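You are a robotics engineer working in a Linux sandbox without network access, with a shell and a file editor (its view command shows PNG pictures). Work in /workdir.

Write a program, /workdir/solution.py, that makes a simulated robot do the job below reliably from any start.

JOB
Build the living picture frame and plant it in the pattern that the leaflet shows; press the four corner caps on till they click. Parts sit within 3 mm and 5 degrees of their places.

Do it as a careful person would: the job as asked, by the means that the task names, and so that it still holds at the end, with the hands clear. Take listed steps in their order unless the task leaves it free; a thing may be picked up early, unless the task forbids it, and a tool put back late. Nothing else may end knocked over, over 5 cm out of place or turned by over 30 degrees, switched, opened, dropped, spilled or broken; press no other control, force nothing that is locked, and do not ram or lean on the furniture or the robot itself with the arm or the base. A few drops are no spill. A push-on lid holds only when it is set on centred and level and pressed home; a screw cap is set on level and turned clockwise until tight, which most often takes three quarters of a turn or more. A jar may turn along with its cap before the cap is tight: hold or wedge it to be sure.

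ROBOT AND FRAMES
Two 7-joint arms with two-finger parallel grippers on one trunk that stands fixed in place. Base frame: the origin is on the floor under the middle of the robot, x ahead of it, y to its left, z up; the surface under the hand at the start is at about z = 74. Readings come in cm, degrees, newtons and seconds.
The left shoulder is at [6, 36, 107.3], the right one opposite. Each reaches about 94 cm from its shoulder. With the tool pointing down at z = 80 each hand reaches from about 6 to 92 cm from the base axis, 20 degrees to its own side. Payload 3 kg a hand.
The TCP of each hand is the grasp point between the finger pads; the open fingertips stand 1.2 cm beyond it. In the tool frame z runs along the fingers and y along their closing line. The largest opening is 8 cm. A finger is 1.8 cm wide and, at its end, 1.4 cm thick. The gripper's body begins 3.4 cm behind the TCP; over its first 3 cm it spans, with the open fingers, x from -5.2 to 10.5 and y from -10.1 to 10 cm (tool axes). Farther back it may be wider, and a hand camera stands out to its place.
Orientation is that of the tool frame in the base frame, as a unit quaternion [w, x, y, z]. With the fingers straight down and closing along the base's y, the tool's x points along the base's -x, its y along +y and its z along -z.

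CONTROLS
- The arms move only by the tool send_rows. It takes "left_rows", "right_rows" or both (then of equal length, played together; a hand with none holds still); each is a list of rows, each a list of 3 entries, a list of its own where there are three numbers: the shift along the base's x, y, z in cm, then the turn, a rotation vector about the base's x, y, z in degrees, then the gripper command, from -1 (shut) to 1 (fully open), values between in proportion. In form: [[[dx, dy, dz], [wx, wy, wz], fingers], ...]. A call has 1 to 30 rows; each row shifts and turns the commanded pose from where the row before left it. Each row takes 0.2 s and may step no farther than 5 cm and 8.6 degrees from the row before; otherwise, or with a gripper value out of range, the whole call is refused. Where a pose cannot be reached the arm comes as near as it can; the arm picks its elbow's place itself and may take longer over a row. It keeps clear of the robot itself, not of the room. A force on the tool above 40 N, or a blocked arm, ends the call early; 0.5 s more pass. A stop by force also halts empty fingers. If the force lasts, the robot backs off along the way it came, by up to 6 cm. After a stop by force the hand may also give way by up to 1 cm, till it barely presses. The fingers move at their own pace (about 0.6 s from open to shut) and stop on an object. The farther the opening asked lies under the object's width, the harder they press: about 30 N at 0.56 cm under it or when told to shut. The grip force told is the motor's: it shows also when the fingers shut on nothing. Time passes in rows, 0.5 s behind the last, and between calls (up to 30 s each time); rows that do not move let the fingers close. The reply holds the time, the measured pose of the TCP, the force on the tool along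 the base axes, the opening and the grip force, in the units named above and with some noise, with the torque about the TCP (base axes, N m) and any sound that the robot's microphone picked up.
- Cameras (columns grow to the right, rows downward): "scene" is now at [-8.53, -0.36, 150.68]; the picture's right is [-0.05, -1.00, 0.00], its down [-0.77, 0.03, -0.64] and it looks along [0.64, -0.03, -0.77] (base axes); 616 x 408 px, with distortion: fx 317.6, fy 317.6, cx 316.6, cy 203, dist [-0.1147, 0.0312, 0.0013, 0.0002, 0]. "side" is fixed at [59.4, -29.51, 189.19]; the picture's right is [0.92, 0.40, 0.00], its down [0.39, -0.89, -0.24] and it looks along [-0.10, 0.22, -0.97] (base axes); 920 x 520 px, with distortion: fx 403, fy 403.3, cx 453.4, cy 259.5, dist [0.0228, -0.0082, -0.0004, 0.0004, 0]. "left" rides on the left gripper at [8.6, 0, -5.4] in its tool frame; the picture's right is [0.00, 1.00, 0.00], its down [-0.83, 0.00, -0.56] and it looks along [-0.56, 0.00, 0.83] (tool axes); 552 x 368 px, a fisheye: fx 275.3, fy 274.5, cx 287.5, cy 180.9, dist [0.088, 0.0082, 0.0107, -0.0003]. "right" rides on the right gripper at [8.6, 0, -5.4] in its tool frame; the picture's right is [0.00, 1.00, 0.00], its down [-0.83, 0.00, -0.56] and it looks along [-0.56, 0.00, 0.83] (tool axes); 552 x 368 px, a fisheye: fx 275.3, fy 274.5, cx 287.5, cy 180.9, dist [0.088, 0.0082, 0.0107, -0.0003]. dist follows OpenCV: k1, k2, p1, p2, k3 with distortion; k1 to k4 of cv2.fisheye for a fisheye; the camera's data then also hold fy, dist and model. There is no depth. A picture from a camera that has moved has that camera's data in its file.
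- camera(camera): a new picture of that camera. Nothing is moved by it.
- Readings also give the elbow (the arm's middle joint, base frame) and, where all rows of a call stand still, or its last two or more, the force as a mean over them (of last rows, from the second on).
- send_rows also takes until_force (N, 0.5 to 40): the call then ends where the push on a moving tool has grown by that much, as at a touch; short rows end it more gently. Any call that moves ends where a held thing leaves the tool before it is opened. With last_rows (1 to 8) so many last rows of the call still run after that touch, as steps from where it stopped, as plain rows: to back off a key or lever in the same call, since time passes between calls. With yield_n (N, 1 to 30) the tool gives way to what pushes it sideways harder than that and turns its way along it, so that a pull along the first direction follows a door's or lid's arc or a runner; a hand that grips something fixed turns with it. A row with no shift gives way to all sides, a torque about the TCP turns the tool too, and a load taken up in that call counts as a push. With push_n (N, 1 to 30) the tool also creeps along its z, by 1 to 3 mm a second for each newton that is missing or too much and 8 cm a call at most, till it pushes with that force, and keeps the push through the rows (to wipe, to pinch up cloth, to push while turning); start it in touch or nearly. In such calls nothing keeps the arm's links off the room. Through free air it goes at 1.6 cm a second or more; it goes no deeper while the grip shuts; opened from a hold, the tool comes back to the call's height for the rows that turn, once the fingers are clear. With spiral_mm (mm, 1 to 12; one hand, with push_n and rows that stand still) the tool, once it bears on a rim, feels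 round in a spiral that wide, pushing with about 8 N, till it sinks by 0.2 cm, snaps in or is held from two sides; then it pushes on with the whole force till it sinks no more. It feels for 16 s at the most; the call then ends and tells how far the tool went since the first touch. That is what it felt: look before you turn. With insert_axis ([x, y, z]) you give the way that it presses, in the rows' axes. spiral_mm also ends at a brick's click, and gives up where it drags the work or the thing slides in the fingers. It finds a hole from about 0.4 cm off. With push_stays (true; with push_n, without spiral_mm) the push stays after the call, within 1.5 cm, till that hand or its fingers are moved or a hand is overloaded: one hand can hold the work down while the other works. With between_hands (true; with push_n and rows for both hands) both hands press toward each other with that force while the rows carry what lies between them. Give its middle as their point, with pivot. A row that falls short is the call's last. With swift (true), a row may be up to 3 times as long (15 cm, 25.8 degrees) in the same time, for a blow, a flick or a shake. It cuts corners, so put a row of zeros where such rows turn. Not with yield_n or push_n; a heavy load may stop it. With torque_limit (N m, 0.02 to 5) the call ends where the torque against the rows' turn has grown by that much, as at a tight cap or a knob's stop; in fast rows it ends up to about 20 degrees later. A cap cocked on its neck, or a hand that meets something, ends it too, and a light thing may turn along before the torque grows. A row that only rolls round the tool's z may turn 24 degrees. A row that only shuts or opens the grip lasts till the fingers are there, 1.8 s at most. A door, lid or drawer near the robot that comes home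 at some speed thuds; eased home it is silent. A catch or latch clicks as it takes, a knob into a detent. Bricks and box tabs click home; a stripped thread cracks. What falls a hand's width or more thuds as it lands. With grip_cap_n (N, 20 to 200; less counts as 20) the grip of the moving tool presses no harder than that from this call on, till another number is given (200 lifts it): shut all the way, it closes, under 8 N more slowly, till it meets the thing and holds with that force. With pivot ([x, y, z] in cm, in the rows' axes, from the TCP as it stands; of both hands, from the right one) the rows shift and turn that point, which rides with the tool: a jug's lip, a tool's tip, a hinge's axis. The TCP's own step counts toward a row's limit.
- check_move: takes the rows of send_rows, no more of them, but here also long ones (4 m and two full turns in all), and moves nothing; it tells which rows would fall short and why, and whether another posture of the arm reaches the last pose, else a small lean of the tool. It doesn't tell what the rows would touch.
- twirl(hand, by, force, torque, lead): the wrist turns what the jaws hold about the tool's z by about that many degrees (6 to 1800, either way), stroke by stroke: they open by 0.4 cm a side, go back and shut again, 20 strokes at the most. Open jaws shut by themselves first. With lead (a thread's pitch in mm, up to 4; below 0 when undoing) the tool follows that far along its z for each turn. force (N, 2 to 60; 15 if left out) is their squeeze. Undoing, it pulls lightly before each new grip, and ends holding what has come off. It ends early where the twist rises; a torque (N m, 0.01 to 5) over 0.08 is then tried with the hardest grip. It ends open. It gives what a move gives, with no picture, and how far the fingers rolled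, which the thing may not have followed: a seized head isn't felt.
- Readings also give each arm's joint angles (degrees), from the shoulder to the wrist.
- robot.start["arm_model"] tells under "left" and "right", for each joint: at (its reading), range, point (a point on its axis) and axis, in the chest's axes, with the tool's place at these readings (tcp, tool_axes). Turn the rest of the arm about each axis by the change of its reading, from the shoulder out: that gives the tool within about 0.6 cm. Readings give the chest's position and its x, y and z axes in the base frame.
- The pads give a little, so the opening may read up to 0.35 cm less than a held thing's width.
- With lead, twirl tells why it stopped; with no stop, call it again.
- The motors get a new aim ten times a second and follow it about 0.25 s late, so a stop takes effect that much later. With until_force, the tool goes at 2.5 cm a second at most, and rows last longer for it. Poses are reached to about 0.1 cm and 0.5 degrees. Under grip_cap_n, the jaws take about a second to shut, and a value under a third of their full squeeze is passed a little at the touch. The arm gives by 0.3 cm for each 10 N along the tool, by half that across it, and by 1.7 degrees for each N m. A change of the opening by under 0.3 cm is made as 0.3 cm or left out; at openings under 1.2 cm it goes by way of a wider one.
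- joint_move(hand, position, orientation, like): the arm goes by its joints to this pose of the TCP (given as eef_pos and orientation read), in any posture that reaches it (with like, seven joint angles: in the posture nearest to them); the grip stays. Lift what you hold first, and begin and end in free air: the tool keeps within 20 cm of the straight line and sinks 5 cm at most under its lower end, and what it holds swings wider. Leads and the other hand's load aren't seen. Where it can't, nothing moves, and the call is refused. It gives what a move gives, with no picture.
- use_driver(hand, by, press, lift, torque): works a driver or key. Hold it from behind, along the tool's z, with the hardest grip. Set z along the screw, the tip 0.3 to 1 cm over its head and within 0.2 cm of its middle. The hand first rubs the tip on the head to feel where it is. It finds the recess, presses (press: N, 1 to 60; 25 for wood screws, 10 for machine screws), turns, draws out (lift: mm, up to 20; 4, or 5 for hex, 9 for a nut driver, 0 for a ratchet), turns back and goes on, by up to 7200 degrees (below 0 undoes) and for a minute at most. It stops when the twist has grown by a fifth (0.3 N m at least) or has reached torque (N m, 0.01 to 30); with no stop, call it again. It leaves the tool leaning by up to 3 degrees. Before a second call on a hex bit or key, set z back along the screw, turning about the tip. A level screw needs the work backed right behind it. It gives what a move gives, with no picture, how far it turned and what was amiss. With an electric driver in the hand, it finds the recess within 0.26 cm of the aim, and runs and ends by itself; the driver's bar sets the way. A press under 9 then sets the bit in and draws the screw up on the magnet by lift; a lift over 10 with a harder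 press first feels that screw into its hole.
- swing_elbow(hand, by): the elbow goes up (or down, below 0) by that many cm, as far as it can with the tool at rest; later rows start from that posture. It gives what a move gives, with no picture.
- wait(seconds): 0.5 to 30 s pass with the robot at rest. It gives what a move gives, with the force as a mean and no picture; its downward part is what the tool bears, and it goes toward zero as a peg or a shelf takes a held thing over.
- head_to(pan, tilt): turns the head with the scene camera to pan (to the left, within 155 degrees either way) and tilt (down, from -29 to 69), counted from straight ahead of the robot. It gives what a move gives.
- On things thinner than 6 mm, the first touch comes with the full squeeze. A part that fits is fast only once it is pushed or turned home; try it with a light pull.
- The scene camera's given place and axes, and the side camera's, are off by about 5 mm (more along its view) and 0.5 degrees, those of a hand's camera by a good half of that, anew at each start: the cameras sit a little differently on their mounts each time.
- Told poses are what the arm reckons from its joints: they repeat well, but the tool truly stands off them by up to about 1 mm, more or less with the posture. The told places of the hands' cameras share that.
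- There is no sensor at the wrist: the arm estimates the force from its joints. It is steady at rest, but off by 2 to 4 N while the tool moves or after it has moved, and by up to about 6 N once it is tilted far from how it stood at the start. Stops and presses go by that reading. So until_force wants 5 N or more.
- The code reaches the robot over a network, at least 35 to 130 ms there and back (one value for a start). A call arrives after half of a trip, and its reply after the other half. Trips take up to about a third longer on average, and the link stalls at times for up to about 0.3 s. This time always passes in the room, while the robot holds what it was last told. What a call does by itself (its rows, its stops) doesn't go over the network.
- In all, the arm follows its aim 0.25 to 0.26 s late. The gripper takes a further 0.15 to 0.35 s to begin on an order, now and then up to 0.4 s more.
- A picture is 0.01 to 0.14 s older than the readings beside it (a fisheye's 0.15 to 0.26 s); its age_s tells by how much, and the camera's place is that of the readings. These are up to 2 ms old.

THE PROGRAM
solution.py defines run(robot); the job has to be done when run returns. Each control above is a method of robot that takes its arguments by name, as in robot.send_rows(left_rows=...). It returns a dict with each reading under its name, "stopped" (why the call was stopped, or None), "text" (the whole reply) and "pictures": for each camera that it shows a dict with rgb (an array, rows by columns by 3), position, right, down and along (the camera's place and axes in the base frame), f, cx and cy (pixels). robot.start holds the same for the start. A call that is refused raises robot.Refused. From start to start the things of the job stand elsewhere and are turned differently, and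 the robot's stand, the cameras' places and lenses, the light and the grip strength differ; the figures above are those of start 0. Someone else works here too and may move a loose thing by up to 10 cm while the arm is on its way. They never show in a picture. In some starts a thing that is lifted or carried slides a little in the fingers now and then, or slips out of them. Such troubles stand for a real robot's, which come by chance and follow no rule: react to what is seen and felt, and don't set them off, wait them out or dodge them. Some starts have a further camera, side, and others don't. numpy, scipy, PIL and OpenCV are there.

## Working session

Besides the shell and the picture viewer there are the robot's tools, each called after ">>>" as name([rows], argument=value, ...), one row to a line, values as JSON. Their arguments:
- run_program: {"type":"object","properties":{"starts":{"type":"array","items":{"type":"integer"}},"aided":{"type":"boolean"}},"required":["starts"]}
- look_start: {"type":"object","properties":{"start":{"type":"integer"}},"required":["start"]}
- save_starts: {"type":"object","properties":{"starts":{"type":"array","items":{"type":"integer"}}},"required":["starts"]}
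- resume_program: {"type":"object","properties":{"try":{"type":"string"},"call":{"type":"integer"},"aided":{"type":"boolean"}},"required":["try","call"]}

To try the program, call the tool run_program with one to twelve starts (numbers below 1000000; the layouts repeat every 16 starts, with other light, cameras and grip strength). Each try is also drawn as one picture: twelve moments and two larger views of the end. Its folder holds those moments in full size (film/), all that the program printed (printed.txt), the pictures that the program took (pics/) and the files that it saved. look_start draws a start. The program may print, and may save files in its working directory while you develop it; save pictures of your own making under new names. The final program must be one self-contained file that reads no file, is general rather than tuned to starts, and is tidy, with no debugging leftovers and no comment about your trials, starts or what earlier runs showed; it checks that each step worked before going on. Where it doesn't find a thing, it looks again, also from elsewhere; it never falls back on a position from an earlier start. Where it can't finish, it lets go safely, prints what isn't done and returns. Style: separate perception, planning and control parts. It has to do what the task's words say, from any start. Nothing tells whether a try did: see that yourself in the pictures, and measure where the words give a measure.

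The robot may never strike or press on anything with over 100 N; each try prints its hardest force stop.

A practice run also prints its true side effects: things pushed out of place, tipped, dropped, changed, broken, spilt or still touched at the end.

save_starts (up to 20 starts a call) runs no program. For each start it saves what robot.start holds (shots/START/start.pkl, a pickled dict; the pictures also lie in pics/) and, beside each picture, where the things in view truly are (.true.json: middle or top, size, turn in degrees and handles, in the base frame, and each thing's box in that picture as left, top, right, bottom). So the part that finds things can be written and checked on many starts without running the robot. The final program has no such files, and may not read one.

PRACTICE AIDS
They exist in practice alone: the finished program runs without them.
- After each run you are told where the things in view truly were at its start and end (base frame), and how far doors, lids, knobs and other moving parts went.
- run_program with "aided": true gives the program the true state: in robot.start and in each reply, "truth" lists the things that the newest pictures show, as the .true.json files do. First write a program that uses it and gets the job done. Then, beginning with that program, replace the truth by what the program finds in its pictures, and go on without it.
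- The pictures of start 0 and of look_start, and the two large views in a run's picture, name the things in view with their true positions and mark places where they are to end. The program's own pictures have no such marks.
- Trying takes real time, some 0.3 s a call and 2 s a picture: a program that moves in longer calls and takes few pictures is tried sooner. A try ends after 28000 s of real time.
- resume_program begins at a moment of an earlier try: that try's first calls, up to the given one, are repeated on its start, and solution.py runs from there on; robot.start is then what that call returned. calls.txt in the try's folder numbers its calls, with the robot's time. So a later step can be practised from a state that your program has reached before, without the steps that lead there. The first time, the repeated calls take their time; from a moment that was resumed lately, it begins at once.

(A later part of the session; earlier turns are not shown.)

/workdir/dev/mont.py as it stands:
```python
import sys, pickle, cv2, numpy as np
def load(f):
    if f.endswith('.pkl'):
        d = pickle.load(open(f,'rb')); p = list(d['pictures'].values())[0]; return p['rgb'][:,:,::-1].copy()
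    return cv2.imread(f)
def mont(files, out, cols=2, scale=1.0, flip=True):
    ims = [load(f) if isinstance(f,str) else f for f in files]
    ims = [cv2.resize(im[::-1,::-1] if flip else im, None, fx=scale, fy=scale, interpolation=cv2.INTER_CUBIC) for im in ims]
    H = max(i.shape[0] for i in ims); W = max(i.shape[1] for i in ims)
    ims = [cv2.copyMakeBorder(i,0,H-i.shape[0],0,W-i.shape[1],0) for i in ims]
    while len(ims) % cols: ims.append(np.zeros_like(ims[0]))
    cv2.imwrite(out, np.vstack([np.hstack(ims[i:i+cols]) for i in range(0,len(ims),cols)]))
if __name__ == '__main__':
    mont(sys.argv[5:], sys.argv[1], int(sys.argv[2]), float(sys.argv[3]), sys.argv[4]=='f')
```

>>> run_program(starts=[0,1,4,7,8,10], aided=true)

```text
start 0: the program ran to its end; ended at 748 s after 521 calls; force stops 1, the hardest at 46 N; side effects: lp plant6 is still touched; picture: runs/010_start0/film.png
truly, at the start (base frame, cm): long frame side middle [55.0, -24.0, 76.9], turned 0.0 degrees; short frame side middle [75.6, -44.7, 76.9], turned 178.0 degrees; long frame side middle [55.0, -29.5, 76.9], turned 0.0 degrees; short frame side middle [61.5, -40.2, 76.9], turned 0.0 degrees; long divider middle [41.5, -4.5, 76.8], turned -90.0 degrees; short divider middle [44.5, -36.0, 76.6], turned 0.0 degrees; short divider middle [44.5, -40.5, 76.6], turned 0.0 degrees; short divider middle [44.5, -45.0, 76.6], turned 0.0 degrees; purple echeveria plug middle [56.4, 15.6, 77.8], turned 93.0 degrees; blue echeveria plug middle [41.2, 38.5, 77.8], turned 105.0 degrees; golden sedum plug middle [65.8, 14.0, 77.9], turned 136.0 degrees; houseleek plug middle [46.5, 17.4, 77.8], turned -90.0 degrees; houseleek plug middle [48.9, 36.6, 77.8], turned 134.0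 degrees; golden sedum plug middle [46.5, 26.2, 77.9], turned -90.0 degrees; blue echeveria plug middle [67.9, 25.2, 77.8], turned -173.0 degrees; purple echeveria plug middle [70.2, 35.8, 77.8], turned 38.0 degrees
truly, at the end (base frame, cm): long frame side middle [50.6, -4.6, 78.1], turned 90.0 degrees; short frame side middle [57.0, -16.7, 78.1], turned -180.0 degrees; long frame side middle [63.5, -4.5, 78.1], turned 90.0 degrees; short frame side middle [57.0, 7.8, 78.1], turned 0.0 degrees; long divider middle [57.0, -4.5, 77.6], turned -90.0 degrees; short divider middle [57.0, 1.3, 77.8], turned 0.0 degrees; short divider middle [57.0, -4.4, 77.8], turned 0.0 degrees; short divider middle [57.0, -10.2, 77.8], turned 0.0 degrees; purple echeveria plug middle [59.9, 4.3, 79.0], turned 90.0 degrees; blue echeveria plug middle [60.1, -1.7, 79.0], turned 90.0 degrees; golden sedum plug middle [65.8, 14.0, 77.9], turned 136.0 degrees; houseleek plug middle [46.5, 17.4, 77.8], turned -90.0 degrees; houseleek plug middle [48.9, 36.6, 77.8], turned 134.0 degrees; golden sedum plug middle [46.5, 26.2, 77.9], turned -90.0 degrees; blue echeveria plug middle [60.1, -1.8, 85.8], turned 180.0 degrees; purple echeveria plug middle [70.2, 35.8, 77.8], turned 38.0 degrees
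ned [-0.05 -0.05] [-0.15  0.24  0.21]
[456 p80 651s]   examine 0.69 1 [-0.12  0.04  0.06] [0.14 0.64]
[456 p80 651s] PLAN 0.2s blue plug [41.2, 38.6, 76.4] t0 -> blue plug at x 2.9, y 2.9 of the board l c0.7 o6.8 k0 g[-0.0, 0.0, 1.6] yaw 15>-0 tilt 0>0
[459 p81 656s]   track True [-0.06  0.03  0.01  0.01 -0.   -0.17] sup 0.62
[464 p81 664s]   hold 4.48
[470 p82 674s]   held None [-0.16  0.02 -0.12 -0.09  2.36 -0.01] sup 0.54
[470 p82 674s]   board [ 0.  0. -0.]
[473 p82 677s]   lined [0.03 0.07] [ 0.07  0.11 -0.08]
[479 p83 684s]   examine 0.72 1 [-0.2  -0.17  0.53] [0.59 0.56]
[482 p84 688s]   examine 0.55 2 [-0.27 -0.09  0.66] [0.71 3.13]
[485 p85 694s]   examine 0.49 3 [-0.26 -0.08  0.59] [0.65 2.42]
Mishap: the blue plug at x 2.9, y 2.9 of the board does not sit in its place.
[502 p89 718s] search 1.3s dropped [] new ['green plug [46.5, 17.6, 76.4] t0'] missing ['plug'] MB 456
[502 p89 718s] PLAN 0.1s blue plug [67.8, 25.2, 76.4] t0 -> blue plug at x 2.9, y 2.9 of the board l c0.7 o6.8 k0 g[-0.0, 0.0, 1.6] yaw 7>-0 tilt 0>0
[506 p90 728s]   track True [ 0.03  0.1   0.01  0.01 -0.    0.33] sup 0.79
[511 p90 736s]   hold 4.48
[516 p91 743s]   held None [-0.03  0.01 -0.03  0.02 -0.21  0.06] sup 0.60
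[516 p91 743s]   board [ 0.  0. -0.]
[519 p91 746s] !! [] stopped in row 3 (left hand): the force on the tool passed its limit at 46 N (the readings are from after the stop); the commanded pose is now the measured one
Mishap: the left arm did not get through: stopped in row 3 (left hand): the force on the tool passed its limit at 46 N (the readings are from after the stop); the commanded pose is now the measured one.
Mishap: there is no free way for the left hand.
Mishap: there is no free way for the left hand.
Mishap: there is no free way for the left hand.
Mishap: there is no free way for the left hand.
Mishap: there is no free way for the left hand.
Mishap: there is no free way for the left hand.
Stopped, because no way was found to put in the blue plug at x 2.9, y 2.9 of the board. Not in place: blue plug at x 2.9, y 2.9 of the board; gold plug at x 2.9, y -2.9 of the board; green plug at x 2.9, y -8.7 of the board; green plug at x -2.9, y 8.7 of the board; gold plug at x -2.9, y 2.9 of the board; blue plug at x -2.9, y -2.9 of the board; purple plug at x -2.9, y -8.7 of the board.
Mishap: there is no free way for the left hand.
Mishap: there is no free way for the left hand.
Mishap: there is no free way for the left hand.
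[521 p91 748s] END cpu 54 MB 456

start 1: the program ran to its end; ended at 951 s after 663 calls; force stops 5, the hardest at 49 N; side effects: lp plant7 is still touched; picture: runs/010_start1/film.png
truly, at the start (base frame, cm): long frame side middle [54.0, -12.5, 76.9], turned 175.0 degrees; short frame side middle [61.5, -25.0, 76.9], turned 0.0 degrees; long frame side middle [55.0, -19.5, 76.9], turned 0.0 degrees; short frame side middle [74.0, -28.7, 76.9], turned 97.0 degrees; long divider middle [41.5, 5.5, 76.8], turned -90.0 degrees; short divider middle [44.5, -26.0, 76.6], turned 0.0 degrees; short divider middle [44.5, -30.5, 76.6], turned 0.0 degrees; short divider middle [44.5, -35.0, 76.6], turned 0.0 degrees; purple echeveria plug middle [51.4, 48.2, 77.8], turned -35.0 degrees; blue echeveria plug middle [39.0, 45.7, 77.8], turned 27.0 degrees; golden sedum plug middle [61.1, 37.4, 77.9], turned 141.0 degrees; houseleek plug middle [46.5, 27.4, 77.8], turned -90.0 degrees; houseleek plug middle [75.0, 36.7, 77.8], turned 94.0 degrees; golden sedum plug middle [67.3, 28.5, 77.9], turned 45.0 degrees; blue echeveria plug middle [72.5, 49.6, 77.8], turned -8.0 degrees; purple echeveria plug middle [59.5, 23.9, 77.8], turned 14.0 degrees
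truly, at the end (base frame, cm): long frame side middle [50.6, 5.4, 78.1], turned -90.0 degrees; short frame side middle [57.0, 17.7, 78.1], turned 0.0 degrees; long frame side middle [63.4, 5.3, 78.1], turned 90.0 degrees; short frame side middle [56.9, -6.8, 78.1], turned 180.0 degrees; long divider middle [57.0, 5.4, 77.6], turned -90.0 degrees; short divider middle [57.0, -0.3, 77.8], turned 0.0 degrees; short divider middle [57.0, 5.4, 77.8], turned 0.0 degrees; short divider middle [57.1, 11.2, 77.8], turned 0.0 degrees; purple echeveria plug middle [60.1, 14.1, 79.0], turned -90.0 degrees; blue echeveria plug middle [39.0, 45.7, 77.8], turned 27.0 degrees; golden sedum plug middle [61.1, 37.4, 77.9], turned 141.0 degrees; houseleek plug middle [46.5, 27.4, 77.8], turned -90.0 degrees; houseleek plug middle [75.0, 36.7, 77.8], turned 94.0 degrees; golden sedum plug middle [67.3, 28.5, 77.9], turned 45.0 degrees; blue echeveria plug middle [72.5, 49.6, 77.8], turned -8.0 degrees; purple echeveria plug middle [44.1, -11.3, 85.4], turned -51.0 degrees
6] sup 0.83
[604 p103 871s]   hold 4.49
[609 p104 878s]   held None [-0.06 -0.   -0.18  0.11  2.86 -0.01] sup 0.66
[609 p104 878s]   board [-0.  0.  0.]
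[611 p104 881s] !! [] stopped in row 2 (left hand): the force on the tool passed its limit at 42 N (the readings are from after the stop); the commanded pose is now the measured one
Mishap: the left arm did not get through: stopped in row 2 (left hand): the force on the tool passed its limit at 42 N (the readings are from after the stop); the commanded pose is now the measured one.
[630 p108 909s] search 1.4s dropped [] new ['purple plug [48.9, 34.6, 76.5] t0'] missing [] MB 457
[630 p108 909s] PLAN 0.2s purple plug [48.9, 34.6, 76.5] t0 -> purple plug at x 2.9, y 8.7 of the board l c1.4 o6.8 k0 g[0.0, -0.0, 1.6] yaw -89>0 tilt 0>0
[633 p109 914s]   track True [-0.01 -0.04  0.01  0.    0.03 -0.19] sup 0.83
[638 p109 922s]   hold 4.49
[643 p110 930s]   held None [-0.04  0.01  0.01 -0.03  0.09  0.04] sup 0.62
[643 p110 930s]   board [-0.  0.  0.]
[646 p110 933s]   lined [ 0.2  -0.15] [-0.54 -0.1  -0.27]
[647 p110 934s] !! [] stopped in row 3 (left hand): the force on the tool passed its limit at 44 N (the readings are from after the stop); the commanded pose is now the measured one
[653 p111 939s]   held None [ 0.05 -0.02 -0.94  0.14  1.84 -0.02] sup 0.60
[653 p111 939s]   board [-0.  0.  0.]
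[655 p111 942s] !! [] stopped in row 2 (left hand): the force on the tool passed its limit at 44 N (the readings are from after the stop); the commanded pose is now the measured one
Mishap: the left arm did not get through: stopped in row 2 (left hand): the force on the tool passed its limit at 44 N (the readings are from after the stop); the commanded pose is now the measured one.
Mishap: the left arm did not get through: out of reach.
Mishap: the left arm did not get through: out of reach.
Stopped, because no way was found to put in the purple plug at x 2.9, y 8.7 of the board. Not in place: purple plug at x 2.9, y 8.7 of the board; blue plug at x 2.9, y 2.9 of the board; gold plug at x 2.9, y -2.9 of the board; green plug at x 2.9, y -8.7 of the board; green plug at x -2.9, y 8.7 of the board; gold plug at x -2.9, y 2.9 of the board; blue plug at x -2.9, y -2.9 of the board; purple plug at x -2.9, y -8.7 of the board.
Mishap: the left arm did not get through: out of reach.
Mishap: the left arm did not get through: out of reach.
Mishap: the left arm did not get through: out of reach.
[663 p111 951s] END cpu 61 MB 457

start 4: the program ran to its end; ended at 1054 s after 741 calls; force stops 7, the hardest at 53 N; side effects: none; picture: runs/010_start4/film.png
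truly, at the start (base frame, cm): long frame side middle [55.0, -14.0, 76.9], turned 0.0 degrees; short frame side middle [61.3, -27.2, 76.9], turned -21.0 degrees; long frame side middle [55.0, -19.5, 76.9], turned 0.0 degrees; short frame side middle [61.1, -39.4, 76.9], turned 3.0 degrees; long divider middle [41.5, 5.5, 76.8], turned -90.0 degrees; short divider middle [44.5, -26.0, 76.6], turned 0.0 degrees; short divider middle [44.5, -30.5, 76.6], turned 0.0 degrees; short divider middle [44.5, -35.0, 76.6], turned 0.0 degrees; purple echeveria plug middle [59.4, 27.6, 77.8], turned 109.0 degrees; blue echeveria plug middle [73.4, 33.7, 77.8], turned 155.0 degrees; golden sedum plug middle [65.5, 36.2, 77.9], turned -90.0 degrees; houseleek plug middle [54.5, 52.3, 77.4], turned -151.0 degrees; houseleek plug middle [57.5, 43.6, 77.8], turned -58.0 degrees; golden sedum plug middle [66.0, 25.6, 77.9], turned 180.0 degrees; blue echeveria plug middle [56.0, 36.2, 77.8], turned -90.0 degrees; purple echeveria plug middle [72.9, 48.2, 77.8], turned 107.0 degrees
truly, at the end (base frame, cm): long frame side middle [50.7, 5.6, 78.1], turned 90.0 degrees; short frame side middle [56.9, -6.7, 78.1], turned 0.0 degrees; long frame side middle [63.5, 5.5, 78.1], turned 90.0 degrees; short frame side middle [57.1, 17.7, 78.1], turned 0.0 degrees; long divider middle [57.1, 5.5, 77.6], turned -90.0 degrees; short divider middle [57.1, -0.3, 77.8], turned 0.0 degrees; short divider middle [57.1, 11.3, 77.8], turned 0.0 degrees; short divider middle [57.1, 5.5, 77.8], turned 0.0 degrees; purple echeveria plug middle [59.4, 27.6, 77.8], turned 109.0 degrees; blue echeveria plug middle [60.2, 8.2, 79.0], turned 180.0 degrees; golden sedum plug middle [65.5, 36.2, 77.9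], turned -90.0 degrees; houseleek plug middle [54.5, 52.3, 77.4], turned -151.0 degrees; houseleek plug middle [57.5, 43.6, 77.8], turned -58.0 degrees; golden sedum plug middle [66.0, 25.6, 77.9], turned 180.0 degrees; blue echeveria plug middle [42.9, 20.5, 77.8], turned 150.0 degrees; purple echeveria plug middle [60.0, 14.3, 79.0], turned 89.0 degrees
N (the readings are from after the stop); the commanded pose is now the measured one
Mishap: the left arm did not get through: stopped in row 3 (left hand): the force on the tool passed its limit at 53 N (the readings are from after the stop); the commanded pose is now the measured one.
[682 p112 967s] search 1.8s dropped [] new ['blue plug [60.0, 8.1, 78.1] t4', 'blue plug [42.8, 20.4, 76.4] t0'] missing [] MB 454
[682 p112 967s] PLAN 0.3s blue plug [42.8, 20.4, 76.4] t0 -> blue plug at x 2.9, y 2.9 of the board l c0.6 o6.8 k0 g[-0.0, 0.0, 1.6] yaw -30>-0 tilt 0>0
[685 p113 972s]   track True [ 0.03 -0.01  0.01 -0.    0.02  0.42] sup 0.91
[690 p113 980s]   hold 4.49
[695 p114 987s]   held None [-0.04 -0.    0.02 -0.04  0.18  0.03] sup 0.61
[695 p114 987s]   board [-0.  0.  0.]
[698 p114 990s] !! [] stopped in row 3 (left hand): the force on the tool passed its limit at 50 N (the readings are from after the stop); the commanded pose is now the measured one
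Mishap: the left arm did not get through: stopped in row 3 (left hand): the force on the tool passed its limit at 50 N (the readings are from after the stop); the commanded pose is now the measured one.
[718 p118 1018s] search 1.6s dropped ['blue plug [60.0, 8.1, 78.1] t4'] new ['blue plug [43.0, 20.4, 76.4] t0'] missing ['plug'] MB 454
[718 p118 1018s] PLAN 0.2s blue plug [43.0, 20.4, 76.4] t0 -> blue plug at x 2.9, y 2.9 of the board l c0.6 o6.8 k0 g[-0.0, 0.0, 1.6] yaw -30>-0 tilt 0>0
[721 p119 1022s]   track True [-0.01 -0.01  0.02  0.    0.02  0.3 ] sup 0.88
[726 p119 1030s]   hold 4.49
[731 p120 1037s]   held None [-0.08 -0.    0.02 -0.02  0.26 -0.01] sup 0.60
[731 p120 1037s]   board [-0.  0.  0.]
[734 p120 1040s] !! [] stopped in row 3 (left hand): the force on the tool passed its limit at 47 N (the readings are from after the stop); the commanded pose is now the measured one
Mishap: the left arm did not get through: stopped in row 3 (left hand): the force on the tool passed its limit at 47 N (the readings are from after the stop); the commanded pose is now the measured one.
Stopped, because no way was found to put in the blue plug at x 2.9, y 2.9 of the board. Not in place: blue plug at x 2.9, y 2.9 of the board; gold plug at x 2.9, y -2.9 of the board; green plug at x 2.9, y -8.7 of the board; green plug at x -2.9, y 8.7 of the board; gold plug at x -2.9, y 2.9 of the board; blue plug at x -2.9, y -2.9 of the board; purple plug at x -2.9, y -8.7 of the board.
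[741 p120 1054s] END cpu 61 MB 454

start 7: the program ran to its end; ended at 354 s after 229 calls; force stops 0; side effects: none; picture: runs/010_start7/film.png
truly, at the start (base frame, cm): long frame side middle [65.0, -29.0, 76.9], turned 0.0 degrees; short frame side middle [71.5, -40.0, 76.9], turned 0.0 degrees; long frame side middle [65.0, -34.5, 76.9], turned 0.0 degrees; short frame side middle [71.5, -45.2, 76.9], turned 0.0 degrees; long divider middle [51.5, -9.5, 76.8], turned -90.0 degrees; short divider middle [54.5, -41.0, 76.6], turned 0.0 degrees; short divider middle [54.5, -45.5, 76.6], turned 0.0 degrees; short divider middle [54.5, -50.0, 76.6], turned 0.0 degrees; purple echeveria plug middle [78.0, 34.0, 77.8], turned -4.0 degrees; blue echeveria plug middle [50.4, 31.7, 77.8], turned -173.0 degrees; golden sedum plug middle [82.1, 24.8, 77.9], turned 81.0 degrees; houseleek plug middle [67.5, 10.3, 77.8], turned 102.0 degrees; houseleek plug middle [69.9, 29.9, 77.8], turned -5.0 degrees; golden sedum plug middle [56.5, 21.2, 77.9], turned -90.0 degrees; blue echeveria plug middle [59.1, 33.2, 77.8], turned -142.0 degrees; purple echeveria plug middle [75.8, 11.2, 77.8], turned 47.0 degrees
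truly, at the end (base frame, cm): long frame side middle [65.0, -29.0, 76.9], turned 0.0 degrees; short frame side middle [71.5, -40.0, 76.9], turned 0.0 degrees; long frame side middle [73.5, -9.4, 78.1], turned 90.0 degrees; short frame side middle [71.5, -45.2, 76.9], turned 0.0 degrees; long divider middle [51.5, -9.5, 76.8], turned -90.0 degrees; short divider middle [54.5, -41.0, 76.6], turned 0.0 degrees; short divider middle [54.5, -45.5, 76.6], turned 0.0 degrees; short divider middle [54.5, -50.0, 76.6], turned 0.0 degrees; purple echeveria plug middle [78.0, 34.0, 77.8], turned -4.0 degrees; blue echeveria plug middle [50.4, 31.7, 77.8], turned -173.0 degrees; golden sedum plug middle [82.1, 24.8, 77.9], turned 81.0 degrees; houseleek plug middle [67.5, 10.3, 77.8], turned 102.0 degrees; houseleek plug middle [69.9, 29.9, 77.8], turned -5.0 degrees; golden sedum plug middle [56.5, 21.2, 77.9], turned -90.0 degrees; blue echeveria plug middle [59.1, 33.2, 77.8], turned -142.0 degrees; purple echeveria plug middle [75.8, 11.2, 77.8], turned 47.0 degrees
0.9] yaw 0>90 tilt 0>0
[161 p41 252s]   track False [-0.  0.  0. -0. -0.  0.] sup 0.48
Mishap: the long side is no longer where it was.
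[175 p45 270s] search 2.1s dropped [] new ['long side [65.0, -29.0, 76.9] t0'] missing [] MB 454
[175 p45 270s] PLAN 0.6s long side [65.0, -29.0, 76.9] t0 -> long side at x -6.4, y 0.0 of the board r c1.2 o4.2 k0 g[7.7, -0.0, 0.9] yaw 0>90 tilt 0>0
[178 p46 276s]   track False [ 0.  0.  0. -0. -0. -0.] sup 0.46
Mishap: the long side is no longer where it was.
[191 p50 293s] search 2.1s dropped [] new ['long side [65.0, -29.0, 76.9] t0'] missing [] MB 454
[191 p50 293s] PLAN 0.6s long side [65.0, -29.0, 76.9] t0 -> long side at x -6.4, y 0.0 of the board r c1.2 o4.2 k0 g[7.7, -0.0, 0.9] yaw 0>90 tilt 0>0
[194 p51 299s]   track False [ 0.  0.  0.  0. -0. -0.] sup 0.42
Mishap: the long side is no longer where it was.
[208 p55 318s] search 2.2s dropped [] new ['long side [65.0, -29.0, 76.9] t0'] missing [] MB 454
[208 p55 318s] PLAN 0.6s long side [65.0, -29.0, 76.9] t0 -> long side at x -6.4, y 0.0 of the board r c1.2 o4.2 k0 g[-7.7, 0.0, 0.9] yaw 0>90 tilt 0>0
[211 p56 325s]   track False [ 0. -0.  0. -0. -0. -0.] sup 0.42
Mishap: the long side is no longer where it was.
[224 p60 342s] search 2.2s dropped [] new ['long side [65.0, -29.0, 76.9] t0'] missing [] MB 454
[224 p60 342s] PLAN 0.6s long side [65.0, -29.0, 76.9] t0 -> long side at x -6.4, y 0.0 of the board r c1.2 o4.2 k0 g[7.7, -0.0, 0.9] yaw 0>90 tilt 0>0
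[227 p61 350s]   track False [-0.  0.  0. -0.  0.  0.] sup 0.44
Mishap: the long side is no longer where it was.
Stopped, because no way was found to put in the long side at x -6.4, y 0.0 of the board. Not in place: long side at x -6.4, y 0.0 of the board; short side at x 0.0, y 12.2 of the board; short side at x 0.0, y -12.2 of the board; cap at x 6.4, y 12.2 of the board; cap at x 6.4, y -12.2 of the board; cap at x -6.4, y 12.2 of the board; cap at x -6.4, y -12.2 of the board; long divider at x 0.0, y 0.0 of the board; short divider at x 0.0, y 0.0 of the board; short divider at x 0.0, y 5.8 of the board; short divider at x 0.0, y -5.8 of the board; purple plug at x 2.9, y 8.7 of the board; blue plug at x 2.9, y 2.9 of the board; gold plug at x 2.9, y -2.9 of the board; green plug at x 2.9, y -8.7 of the board; green plug at x -2.9, y 8.7 of the board; gold plug at x -2.9, y 2.9 of the board; blue plug at x -2.9, y -2.9 of the board; purple plug at x -2.9, y -8.7 of the board.
[229 p61 354s] END cpu 49 MB 454

start 8: the program ran to its end; ended at 839 s after 565 calls; force stops 6, the hardest at 60 N; side effects: lp plant7 is still touched; picture: runs/010_start8/film.png
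truly, at the start (base frame, cm): long frame side middle [60.0, -19.0, 76.9], turned 0.0 degrees; short frame side middle [79.9, -32.3, 76.9], turned -107.0 degrees; long frame side middle [60.0, -24.5, 76.9], turned 0.0 degrees; short frame side middle [66.5, -35.2, 76.9], turned 0.0 degrees; long divider middle [46.5, 0.5, 76.8], turned -90.0 degrees; short divider middle [49.5, -31.0, 76.6], turned 0.0 degrees; short divider middle [49.5, -35.5, 76.6], turned 0.0 degrees; short divider middle [49.5, -40.0, 76.6], turned 0.0 degrees; purple echeveria plug middle [44.8, 45.3, 77.8], turned -52.0 degrees; blue echeveria plug middle [53.7, 42.4, 77.8], turned 34.0 degrees; golden sedum plug middle [72.3, 28.2, 77.9], turned -76.0 degrees; houseleek plug middle [64.3, 22.1, 77.8], turned -157.0 degrees; houseleek plug middle [65.8, 28.9, 77.8], turned -87.0 degrees; golden sedum plug middle [51.5, 31.2, 77.9], turned -90.0 degrees; blue echeveria plug middle [79.4, 32.2, 77.8], turned -153.0 degrees; purple echeveria plug middle [72.6, 41.0, 77.8], turned 156.0 degrees
truly, at the end (base frame, cm): long frame side middle [50.2, 4.5, 78.1], turned 110.0 degrees; short frame side middle [60.4, -4.9, 78.1], turned -160.0 degrees; long frame side middle [62.3, 8.9, 78.1], turned 110.0 degrees; short frame side middle [52.1, 18.2, 78.1], turned 20.0 degrees; long divider middle [56.2, 6.7, 77.6], turned -70.0 degrees; short divider middle [54.2, 12.1, 77.8], turned 20.0 degrees; short divider middle [56.2, 6.7, 77.8], turned 20.0 degrees; short divider middle [58.2, 1.2, 77.8], turned 20.0 degrees; purple echeveria plug middle [56.2, 16.0, 79.0], turned -70.0 degrees; blue echeveria plug middle [53.7, 42.4, 77.8], turned 34.0 degrees; golden sedum plug middle [72.3, 28.2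, 77.9], turned -76.0 degrees; houseleek plug middle [64.3, 22.1, 77.8], turned -157.0 degrees; houseleek plug middle [65.8, 28.9, 77.8], turned -87.0 degrees; golden sedum plug middle [51.5, 31.2, 77.9], turned -90.0 degrees; blue echeveria plug middle [79.4, 32.2, 77.8], turned -153.0 degrees; purple echeveria plug middle [48.7, 15.0, 85.7], turned 151.0 degrees
9 p91 815s] !! [] stopped in row 5 (left hand): the force on the tool passed its limit at 60 N (the readings are from after the stop); the commanded pose is now the measured one
Mishap: the left arm did not get through: stopped in row 5 (left hand): the force on the tool passed its limit at 60 N (the readings are from after the stop); the commanded pose is now the measured one.
[552 p91 820s] !! [] stopped in row 5 (left hand): the force on the tool passed its limit at 49 N (the readings are from after the stop); the commanded pose is now the measured one
Mishap: the left arm did not get through: stopped in row 5 (left hand): the force on the tool passed its limit at 49 N (the readings are from after the stop); the commanded pose is now the measured one.
[555 p91 824s] !! [] stopped in row 5 (left hand): the force on the tool passed its limit at 53 N (the readings are from after the stop); the commanded pose is now the measured one
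Mishap: the left arm did not get through: stopped in row 5 (left hand): the force on the tool passed its limit at 53 N (the readings are from after the stop); the commanded pose is now the measured one.
[558 p91 828s] !! [] stopped in row 5 (left hand): the force on the tool passed its limit at 49 N (the readings are from after the stop); the commanded pose is now the measured one
Mishap: the left arm did not get through: stopped in row 5 (left hand): the force on the tool passed its limit at 49 N (the readings are from after the stop); the commanded pose is now the measured one.
Stopped, because no way was found to put in the purple plug at x 2.9, y 8.7 of the board. Not in place: purple plug at x 2.9, y 8.7 of the board; blue plug at x 2.9, y 2.9 of the board; gold plug at x 2.9, y -2.9 of the board; green plug at x 2.9, y -8.7 of the board; green plug at x -2.9, y 8.7 of the board; gold plug at x -2.9, y 2.9 of the board; blue plug at x -2.9, y -2.9 of the board; purple plug at x -2.9, y -8.7 of the board.
[561 p91 832s] !! [] stopped in row 5 (left hand): the force on the tool passed its limit at 40 N (the readings are from after the stop); the commanded pose is now the measured one
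Mishap: the left arm did not get through: stopped in row 5 (left hand): the force on the tool passed its limit at 40 N (the readings are from after the stop); the commanded pose is now the measured one.
Mishap: the left arm did not get through: out of reach.
Mishap: the left arm did not get through: out of reach.
[565 p91 839s] END cpu 50 MB 451

start 10: the program ran to its end; ended at 125 s after 90 calls; force stops 0; side effects: none; picture: runs/010_start10/film.png
truly, at the start (base frame, cm): long frame side middle [50.0, -29.0, 76.9], turned 0.0 degrees; short frame side middle [56.5, -40.0, 76.9], turned 0.0 degrees; long frame side middle [50.0, -34.5, 76.9], turned 0.0 degrees; short frame side middle [67.9, -45.7, 76.9], turned -96.0 degrees; long divider middle [36.5, -9.5, 76.8], turned -90.0 degrees; short divider middle [39.5, -41.0, 76.6], turned 0.0 degrees; short divider middle [39.5, -45.5, 76.6], turned 0.0 degrees; short divider middle [39.5, -50.0, 76.6], turned 0.0 degrees; purple echeveria plug middle [34.2, 31.8, 77.8], turned 128.0 degrees; blue echeveria plug middle [41.5, 30.0, 77.8], turned -90.0 degrees; golden sedum plug middle [57.0, 19.8, 77.9], turned 85.0 degrees; houseleek plug middle [57.6, 12.2, 77.8], turned -162.0 degrees; houseleek plug middle [69.6, 30.9, 77.8], turned -97.0 degrees; golden sedum plug middle [52.7, 29.0, 77.9], turned -2.0 degrees; blue echeveria plug middle [70.5, 20.3, 77.8], turned 60.0 degrees; purple echeveria plug middle [63.4, 35.0, 77.8], turned -93.0 degrees
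truly, at the end (base frame, cm): long frame side middle [50.0, -29.0, 76.9], turned 0.0 degrees; short frame side middle [56.5, -40.0, 76.9], turned 0.0 degrees; long frame side middle [50.0, -34.5, 76.9], turned 0.0 degrees; short frame side middle [67.9, -45.7, 76.9], turned -96.0 degrees; long divider middle [36.5, -9.5, 76.8], turned -90.0 degrees; short divider middle [39.5, -41.0, 76.6], turned 0.0 degrees; short divider middle [39.5, -45.5, 76.6], turned 0.0 degrees; short divider middle [39.5, -50.0, 76.6], turned 0.0 degrees; purple echeveria plug middle [34.2, 31.8, 77.8], turned 128.0 degrees; blue echeveria plug middle [41.5, 30.0, 77.8], turned -90.0 degrees; golden sedum plug middle [57.0, 19.8, 77.9], turned 85.0 degrees; houseleek plug middle [57.6, 12.2, 77.8], turned -162.0 degrees; houseleek plug middle [69.6, 30.9, 77.8], turned -97.0 degrees; golden sedum plug middle [52.7, 29.0, 77.9], turned -2.0 degrees; blue echeveria plug middle [70.5, 20.3, 77.8], turned 60.0 degrees; purple echeveria plug middle [63.4, 35.0, 77.8], turned -93.0 degrees
[13 p4 18s] cal [52.08 -9.46 76.12 -0.01  0.03  0.1 ] [ 0.07  0.02  0.27 -0.31  0.09  0.18] 4
[17 p4 27s] touch 76.14999999999999
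[17 p4 27s] cal [52.08 -9.46 76.15 -0.01  0.04  0.1 ] [ 0.08  0.04  0.25 -0.29  0.09  0.18] 4
[51 p14 72s] cal [52.   -9.47 76.08 -0.01  0.05 -0.44] [-0.16  0.1  -0.54 -0.23 -0.14 -0.21] 4
[55 p14 82s] touch 76.11999999999999
[55 p14 82s] cal [52.   -9.47 76.12 -0.    0.07 -0.45] [-0.16  0.12 -0.57 -0.22 -0.14 -0.2 ] 4
[77 p21 108s] pattern None
[80 p22 111s] pattern None
[83 p23 114s] pattern None
[87 p24 119s] pattern None
Stopped, because the leaflet's pattern cannot be read. Not in place: any of the parts.
[90 p24 125s] END cpu 3 MB 212
```

```bash
cd /workdir; ls -la runs/010_start8 | head; grep -v -E "board \[|search|cal |touch" runs/010_start8/printed.txt | cut -c1-175 | sed -n 3,118p
```

```text
total 1596
drwxr-xr-x  4 agent agent    4096 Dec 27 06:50 .
drwxr-xr-x 24 agent agent    4096 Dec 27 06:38 ..
-rw-r--r--  1 agent agent   11316 Jan  1  1970 calls.txt
drwxr-xr-x  2 agent agent    4096 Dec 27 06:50 film
-rw-r--r--  1 agent agent 1478632 Jan  1  1970 film.png
drwxr-xr-x  2 agent agent   12288 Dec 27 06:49 pics
-rw-r--r--  1 agent agent   15555 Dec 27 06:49 printed.txt
-rw-r--r--  1 agent agent   98562 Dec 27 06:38 solution.py
[76 p21 113s] PLAN 2.0s long side [60.1, -24.5, 76.8] t0 -> long side at x 6.4, y 0.0 of the board r c0.8 o4.2 k0 g[-4.9, 0.0, 0.9] yaw -0>90 tilt 0>0
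[79 p22 140s]   track True [-0.01 -0.06  0.02  0.05 -0.03 -0.08] sup 0.96
[84 p22 148s]   hold 1.97
[89 p23 156s]   held None [ 0.03  0.   -0.02 -0.1   0.1   0.03] sup 0.72
[92 p23 159s]   lined [0.01 0.03] [0.05 0.16 0.32]
[93 p23 164s]   rise 0.02 [0.   0.02] F [-1.4 -0.3  1.8]
[96 p24 166s]   held None [-0.01  0.   -0.01 -0.02  0.25  0.05] sup 0.73
[101 p25 172s]   examine 0.86 1 [-0.02 -0.01  0.06] [0.06 0.29]
[101 p25 172s] PLAN 1.0s long side [60.1, -19.0, 76.8] t0 -> long side at x -6.4, y 0.0 of the board r c1.2 o4.2 k0 g[7.7, -0.0, 0.9] yaw -0>90 tilt 0>0
[104 p26 178s]   track True [ 0.    0.02 -0.   -0.04 -0.02 -0.1 ] sup 0.84
[109 p26 186s]   hold 2.00
[115 p27 195s]   held None [-0.02  0.   -0.02  0.   -0.11  0.03] sup 0.69
[118 p27 198s]   lined [-0.07  0.02] [0.24 0.05 0.13]
[119 p27 203s]   rise 0.07 [0.   0.03] F [-0.7 -0.1  1.3]
[122 p28 205s]   held None [ 0.01  0.   -0.01  0.03 -0.16 -0.04] sup 0.70
[127 p29 211s]   examine 0.83 1 [ 0.02  0.01 -0.02] [0.03 0.52]
[127 p29 211s] PLAN 0.6s short side [66.5, -35.2, 76.8] t0 -> short side at x 0.0, y 12.2 of the board r c0.2 o4.2 k0 g[0.0, -0.0, 0.9] yaw -0>-0 tilt 0>0
[130 p30 217s]   track True [-0.    0.02  0.01  0.    0.06  0.05] sup 0.92
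[135 p30 225s]   hold 1.97
[141 p31 235s]   held None [ 0.01  0.   -0.01  0.    0.03 -0.01] sup 0.58
[144 p31 238s]   lined [0.01 0.03] [ 0.2  -0.25 -0.23]
[145 p31 241s]   rise 1.84 [0.04 0.01] F [-2.  -0.5 -0.5]
[149 p32 245s]   held None [ 0.02  0.    0.    0.02 -1.3  -0.08] sup 0.58
[152 p32 248s]   lined [ 0.07 -0.04] [-0.27  0.01 -0.13]
[153 p32 250s]   rise 1.92 [ 0.06 -0.01] F [-1.  -1.1  2.5]
[158 p33 256s]   held None [-0.    0.   -0.01  0.02 -0.21 -0.01] sup 0.58
[161 p33 259s]   lined [-0.05  0.04] [ 0.32 -0.1   0.02]
[162 p33 261s]   rise 1.92 [-0.    0.03] F [-0.4 -0.6  2.6]
[166 p34 266s]   held None [-0.    0.   -0.01  0.02 -0.15  0.03] sup 0.58
[169 p34 269s]   lined [0.03 0.03] [-0.01 -0.11 -0.03]
[170 p34 273s]   rise 0.02 [ 0.07 -0.01] F [-0.2 -0.2  1.4]
[173 p35 275s]   held None [ 0.02  0.   -0.    0.    0.13 -0.05] sup 0.57
[178 p36 281s]   examine 0.76 1 [-0.05  0.05 -0.08] [0.1  0.42]
[178 p36 281s] PLAN 0.2s short side [80.0, -32.3, 76.8] t0 -> short side at x 0.0, y -12.2 of the board r c0.3 o4.2 k0 g[0.7, -0.0, 0.9] yaw 73>-0 tilt 0>0
[182 p37 288s]   track True [ 0.03 -0.03  0.01  0.01  0.06  0.01] sup 0.96
[187 p37 296s]   hold 1.97
[190 p37 301s] !! [] stopped in row 7 (right hand): the held thing left the tool; the commanded pose is now the measured one
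Mishap: the short side slipped out of the fingers.
[204 p41 320s] PLAN 0.3s short side [73.0, -24.4, 77.0] t37 -> short side at x 0.0, y -12.2 of the board r c6.1 o4.2 k0 g[-3.2, 0.0, 2.2] yaw 52>-0 tilt 38>10
[207 p42 325s]   track True [ 0.04 -0.04  0.01 -0.62 -0.17  0.08] sup 0.90
[212 p42 333s]   hold 1.94
[217 p43 341s]   held None [ 0.03  0.01 -0.    0.08  0.01  0.17] sup 0.35
[220 p43 344s]   lined [0.05 0.  ] [-0.01 -0.01  0.13]
[221 p43 348s]   rise -0.00 [0.06 0.02] F [-1.1 -2.   1.9]
[225 p44 351s]   held None [ 0.01  0.   -0.    0.04 -0.28 -0.02] sup 0.38
[230 p45 357s]   examine 0.69 1 [ 0.07  0.01 -0.03] [0.08 0.3 ]
[230 p45 357s] PLAN 1.8s cap [72.5, -42.2, 75.5] t0 -> cap at x 6.4, y 12.2 of the board r c2.1 o4.0 k0 g[-0.1, -0.1, 0.8] yaw -1>45 tilt 10>10
[233 p46 363s]   track True [ 0.08 -0.04 -0.01  0.   -0.01  1.67] sup 0.92
[238 p46 371s]   hold 1.70
[243 p47 380s]   held None [-0.19 -0.01  0.15  0.15 -8.61  0.14] sup 0.91
[246 p47 384s]   lined [-0.09 -0.04] [-0.14 -0.15 -0.2 ]
[247 p47 385s]   rise 0.82 [-0.04  0.03] F [1.  0.  1.3]
[251 p48 389s]   held None [ 0.   -0.    0.   -0.08  0.13  0.02] sup 0.92
[254 p48 392s]   lined [-0.02  0.05] [ 0.3  -0.33  0.33]
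[255 p48 394s]   rise 0.79 [0.08 0.13] F [-1.6 -1.2  0.7]
[259 p49 398s]   held None [ 0.   -0.    0.    0.02  0.11  0.02] sup 0.92
[262 p49 401s]   lined [ 0.02 -0.06] [-0.2  -0.12  0.19]
[263 p49 402s]   rise 0.79 [ 0.09 -0.01] F [-0.5  0.2  0.8]
[268 p50 407s]   held None [ 0.   -0.    0.   -0.09  0.06  0.02] sup 0.92
[271 p50 410s]   lined [ 0.06 -0.07] [ 0.23 -0.26  0.39]
[272 p50 412s]   rise 0.80 [ 0.12 -0.03] F [-0.6 -0.6  1.1]
[276 p51 416s]   held None [ 0.   -0.    0.   -0.04  0.05  0.02] sup 0.93
[279 p51 418s]   lined [0.06 0.02] [-0.47 -0.2   0.34]
[280 p51 421s] !! ['heard: snap'] None
[280 p51 421s]   rise -0.17 [0.1  0.03] F [-1.1 -1.4  5.9]
[286 p52 427s]   examine 0.95 1 [-0.04  0.04 -0.1 ] [0.11 0.87]
[286 p52 427s] PLAN 1.4s cap [63.9, -31.6, 75.5] t0 -> cap at x 6.4, y -12.2 of the board r c0.9 o4.0 k0 g[-0.0, -0.0, 0.8] yaw 11>15 tilt 0>0
[289 p53 434s]   track True [-0.01  0.04 -0.    0.   -0.01 -1.01] sup 0.90
[294 p53 442s]   hold 1.73
[299 p54 449s]   held None [-0.01 -0.   -0.    0.03 -0.1   0.03] sup 0.84
[302 p54 452s]   lined [-0.07  0.04] [-0.42  0.25  0.23]
[303 p54 454s]   rise 0.14 [ 0.04 -0.  ] F [-0.4 -0.3  2.2]
[307 p54 457s] !! ['heard: snap'] None
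[313 p55 463s]   examine 0.94 1 [-0.04 -0.02 -0.02] [0.05 1.23]
[313 p55 463s] PLAN 0.9s cap [73.2, -14.1, 75.5] t0 -> cap at x -6.4, y 12.2 of the board r c0.9 o4.0 k0 g[-0.0, 0.0, 0.8] yaw -7>45 tilt 0>0
[316 p56 467s]   track True [-0.02  0.08 -0.   -0.01 -0.01 -0.84] sup 0.89
[321 p56 475s]   hold 1.70
[327 p57 484s]   held None [-0.01 -0.   -0.   -0.11 -0.22  0.03] sup 0.89
[330 p57 487s]   lined [-0.01  0.01] [ 0.07 -0.49 -0.46]
[331 p57 489s] !! ['heard: snap'] stopped in row 7 (right hand): the force on the tool changed by as much as was asked; the commanded pose now lies on the row's line, as far a
[331 p57 489s]   rise 0.03 [-0.01 -0.06] F [ 0.7 -0.1 -0.5]
[337 p58 495s]   examine 0.90 1 [-0.06  0.12 -0.13] [0.19 1.32]
[337 p58 495s] PLAN 0.3s cap [78.1, -45.7, 74.6] t9 -> cap at x -6.4, y -12.2 of the board r c3.2 o4.0 k0 g[-0.0, -0.1, 1.1] yaw -95>45 tilt 5>10
[341 p59 504s]   track True [-0.02 -0.04 -0.07 -9.12 -4.    0.26] sup 0.91
[346 p59 512s]   hold 1.73
[352 p60 523s]   held None [-0.1   0.    0.16 -0.12  1.07  0.01] sup 0.94
[355 p60 526s]   lined [0.03 0.03] [-0.34 -0.05  0.11]
[356 p60 528s]   rise 0.10 [0.1  0.05] F [ 0.2 -1.5  0.8]
[360 p60 531s] !! ['heard: snap'] None
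[366 p61 538s]   examine 0.88 1 [-0.16 -0.06  0.12] [0.21 0.41]
[366 p61 538s] PLAN 0.7s long divider [46.5, 0.6, 76.7] t0 -> long divider at x 0.0, y 0.0 of the board l c0.5 o3.0 k0 g[-3.5, 0.0, 0.9] yaw -90>-90 tilt 0>0
[371 p62 548s]   track True [ 0.05 -0.06  0.02 -0.   -0.08  0.03] sup 0.86
[376 p62 556s]   hold 0.78
[381 p63 562s]   held None [-0.02  0.01 -0.02  0.08  0.25 -0.04] sup 0.62
[384 p63 566s]   lined [ 0.01 -0.09] [-0.12  0.    0.05]
[385 p63 570s]   rise 0.34 [ 0.01 -0.08] F [-1.6 -1.2 -2.6]
[389 p64 575s]   held None [-0.01  0.   -0.01  0.03  0.36 -0.09] sup 0.61
[392 p64 578s]   lined [ 0.05 -0.06] [-0.2  -0.02  0.18]
[393 p64 583s]   rise -0.08 [-0.1 -0.1] F [ 0.9  0.2 -1.1]
[396 p65 585s]   held None [ 0.    0.01 -0.02  0.02  0.26 -0.03] sup 0.41
[401 p66 590s]   examine 0.59 1 [-0.1   0.06  0.2 ] [0.23 0.32]
[404 p67 597s]   examine 0.60 2 [-0.1   0.02 -0.01] [0.11 0.13]
[404 p67 597s] PLAN 1.4s short divider [49.6, -35.5, 76.5] t0 -> short divider at x 0.0, y 0.0 of the board r c0.5 o3.0 k0 g[2.1, 0.0, 0.9] yaw -0>-0 tilt 0>0
[408 p68 606s]   track True [ 0.02 -0.01  0.01  0.04 -0.    0.01] sup 0.86
[413 p68 614s]   hold 0.76
[418 p69 622s]   held None [ 0.03  0.01  0.   -0.04  0.08 -0.02] sup 0.52
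[421 p69 626s]   lined [0.04 0.01] [ 0.01 -0.32  0.44]
[422 p69 630s]   rise -0.03 [-0.04 -0.01] F [ 0.2 -2.4  1.9]
[425 p70 632s]   held None [-0.44  0.01  0.05 -0.23  0.83  0.  ] sup 0.50
[430 p71 638s]   examine 0.72 1 [-0.11  0.02  0.16] [0.2  0.45]
[430 p71 638s] PLAN 0.9s short divider [49.6, -31.0, 76.5] t0 -> short divider at x 0.0, y 5.8 of the board r c0.5 o3.0 k0 g[-2.1, 0.0, 0.9] yaw -0>-0 tilt 0>0
[433 p72 643s]   track True [-0.02 -0.    0.01 -0.06  0.   -0.01] sup 0.85
[438 p72 651s]   hold 0.78
[443 p73 659s]   held None [ 0.01  0.01 -0.01 -0.05 -0.25  0.13] sup 0.53
[446 p73 662s]   lined [ 0.01 -0.01] [ 0.35 -0.2  -0.27]
[447 p73 666s]   rise 0.01 [-0.04  0.06] F [ 0.3 -1.9  2.2]
```

```bash
cd /workdir; grep -v -E "cal |touch" runs/010_start8/printed.txt | cut -c1-200 | sed -n '150,185p'; for s in 0 1 4; do echo == $s; grep -E "rise|Mishap|thud" runs/010_start$s/printed.txt | awk '{print ($4=="rise")? $5 : substr($0,1,60)}' | head -28 | tr '\n' '|'; echo; done
```

```text
[475 p78 706s]   held None [ 0.01  0.   -0.03 -0.03 -0.12 -0.09] sup 0.40
[480 p79 711s]   examine 0.71 1 [-0.11 -0.05  0.18] [0.21 0.4 ]
[483 p80 715s]   examine 0.53 2 [-0.09 -0.02  0.15] [0.18 0.82]
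[483 p80 715s] PLAN 0.2s purple plug [44.8, 45.3, 76.6] t1 -> purple plug at x 2.9, y 8.7 of the board l c1.0 o6.8 k0 g[0.0, -0.0, 1.6] yaw 39>-0 tilt 1>0
[487 p81 723s]   track True [ 0.02 -0.02  0.    0.49  0.55 -0.99] sup 0.86
[492 p81 732s]   hold 4.48
[498 p82 741s]   held None [-0.15  0.   -0.01  0.04  3.21 -0.05] sup 0.60
[498 p82 741s]   board [ 0.  0. -0.]
[501 p82 744s]   lined [ 0.06 -0.02] [-0.4   0.05 -0.01]
[507 p83 752s]   examine 0.58 1 [-0.25 -0.19  0.58] [0.66 0.96]
[510 p84 756s]   examine 0.63 2 [-0.27 -0.14  0.62] [0.7  2.38]
[513 p85 762s]   examine 0.63 3 [-0.21 -0.19  0.64] [0.7  2.68]
Mishap: the purple plug at x 2.9, y 8.7 of the board does not sit in its place.
[527 p89 781s] search 1.3s dropped [] new ['purple plug [64.8, 9.3, 77.5] t0'] missing [] MB 451
[527 p89 781s] PLAN 0.2s purple plug [72.5, 41.0, 76.6] t1 -> purple plug at x 2.9, y 8.7 of the board l c1.0 o6.8 k0 g[0.0, -0.0, 1.6] yaw -25>-0 tilt 1>0
[530 p90 787s]   track True [ 0.01 -0.06 -0.02 -0.31 -0.15  0.22] sup 0.93
[535 p90 795s]   hold 4.48
[540 p91 803s]   held None [-0.13  0.    0.03 -0.07  4.43 -0.03] sup 0.63
[540 p91 803s]   board [ 0.  0. -0.]
Mishap: the left arm did not get through: out of reach.
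Mishap: the left arm did not get through: out of reach.
[546 p91 811s] !! [] stopped in row 5 (left hand): the force on the tool passed its limit at 51 N (the readings are from after the stop); the commanded pose is now the measured one
Mishap: the left arm did not get through: stopped in row 5 (left hand): the force on the tool passed its limit at 51 N (the readings are from after the stop); the commanded pose is now the measured on
[549 p91 815s] !! [] stopped in row 5 (left hand): the force on the tool passed its limit at 60 N (the readings are from after the stop); the commanded pose is now the measured one
Mishap: the left arm did not get through: stopped in row 5 (left hand): the force on the tool passed its limit at 60 N (the readings are from after the stop); the commanded pose is now the measured on
[552 p91 820s] !! [] stopped in row 5 (left hand): the force on the tool passed its limit at 49 N (the readings are from after the stop); the commanded pose is now the measured one
Mishap: the left arm did not get through: stopped in row 5 (left hand): the force on the tool passed its limit at 49 N (the readings are from after the stop); the commanded pose is now the measured on
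[555 p91 824s] !! [] stopped in row 5 (left hand): the force on the tool passed its limit at 53 N (the readings are from after the stop); the commanded pose is now the measured one
Mishap: the left arm did not get through: stopped in row 5 (left hand): the force on the tool passed its limit at 53 N (the readings are from after the stop); the commanded pose is now the measured on
[558 p91 828s] !! [] stopped in row 5 (left hand): the force on the tool passed its limit at 49 N (the readings are from after the stop); the commanded pose is now the measured one
Mishap: the left arm did not get through: stopped in row 5 (left hand): the force on the tool passed its limit at 49 N (the readings are from after the stop); the commanded pose is now the measured on
Stopped, because no way was found to put in the purple plug at x 2.9, y 8.7 of the board. Not in place: purple plug at x 2.9, y 8.7 of the board; blue plug at x 2.9, y 2.9 of the board; gold plug at x
[561 p91 832s] !! [] stopped in row 5 (left hand): the force on the tool passed its limit at 40 N (the readings are from after the stop); the commanded pose is now the measured one
Mishap: the left arm did not get through: stopped in row 5 (left hand): the force on the tool passed its limit at 40 N (the readings are from after the stop); the commanded pose is now the measured on
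Mishap: the left arm did not get through: out of reach.
Mishap: the left arm did not get through: out of reach.
== 0
0.02|-0.01|0.01|2.01|0.03|0.05|0.17|Mishap: the cap is no longer where it was.|0.13|0.13|0.01|-0.02|0.00|0.02|Mishap: the plug is no longer where it was.|Mishap: the blue plug at x 2.9, y 2.9 of the board does not |Mishap: the left arm did not get through: stopped in row 3 (|Mishap: there is no free way for the left hand.|Mishap: there is no free way for the left hand.|Mishap: there is no free way for the left hand.|Mishap: there is no free way for the left hand.|Mishap: there is no free way for the left hand.|Mishap: there is no free way for the left hand.|Mishap: there is no free way for the left hand.|Mishap: there is no free way for the left hand.|Mishap: there is no free way for the left hand.|
== 1
0.02|0.01|2.01|2.05|1.44|2.00|0.06|1.94|0.03|0.24|Mishap: the cap is no longer where it was.|0.02|0.00|0.14|0.02|0.06|0.02|0.03|Mishap: the purple plug at x 2.9, y 8.7 of the board does no|Mishap: the left arm did not get through: stopped in row 3 (|Mishap: the left arm did not get through: stopped in row 3 (|Mishap: the left arm did not get through: out of reach.|Mishap: the left arm did not get through: stopped in row 2 (|Mishap: the left arm did not get through: stopped in row 2 (|Mishap: the left arm did not get through: out of reach.|Mishap: the left arm did not get through: out of reach.|Mishap: the left arm did not get through: out of reach.|Mishap: the left arm did not get through: out of reach.|
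== 4
-0.01|0.02|1.45|1.87|-0.00|2.68|1.70|1.91|0.04|0.14|0.13|0.12|0.18|-0.05|-0.01|-0.04|0.02|Mishap: the right arm did not get through: stopped in row 17|Mishap: the blue plug at x 2.9, y 2.9 of the board does not |Mishap: the left arm did not get through: stopped in row 3 (|Mishap: the left arm did not get through: stopped in row 3 (|Mishap: the left arm did not get through: stopped in row 3 (|Mishap: the left arm did not get through: stopped in row 3 (|Mishap: the left arm did not get through: stopped in row 3 (|Mishap: the left arm did not get through: stopped in row 3 (|Mishap: the left arm did not get through: stopped in row 3 (|
```

```bash
cd /workdir; python3 - <<'E'
import sys; sys.path.insert(0,'dev')
from env import *
fs=sorted(glob.glob('runs/010_start8/pics/*.png'))[4:]
g=lambda f:(255*(cv2.imread(f)/255.)**.75).astype(np.uint8)
f7=sorted(glob.glob('runs/010_start7/pics/*.png'))[4:]
f10=sorted(glob.glob('runs/010_start10/pics/*.png'))[4:]
f0=sorted(glob.glob('runs/010_start0/pics/*.png'))[4:]
mont([g(fs[i]) for i in (79,80,81,82)]+[g(f7[40]),g(f10[20]),g(f0[82]),g(f0[83]),g(f0[84])],'pics/a.png',3,.8,True)
E
```

```text
(no output)
```

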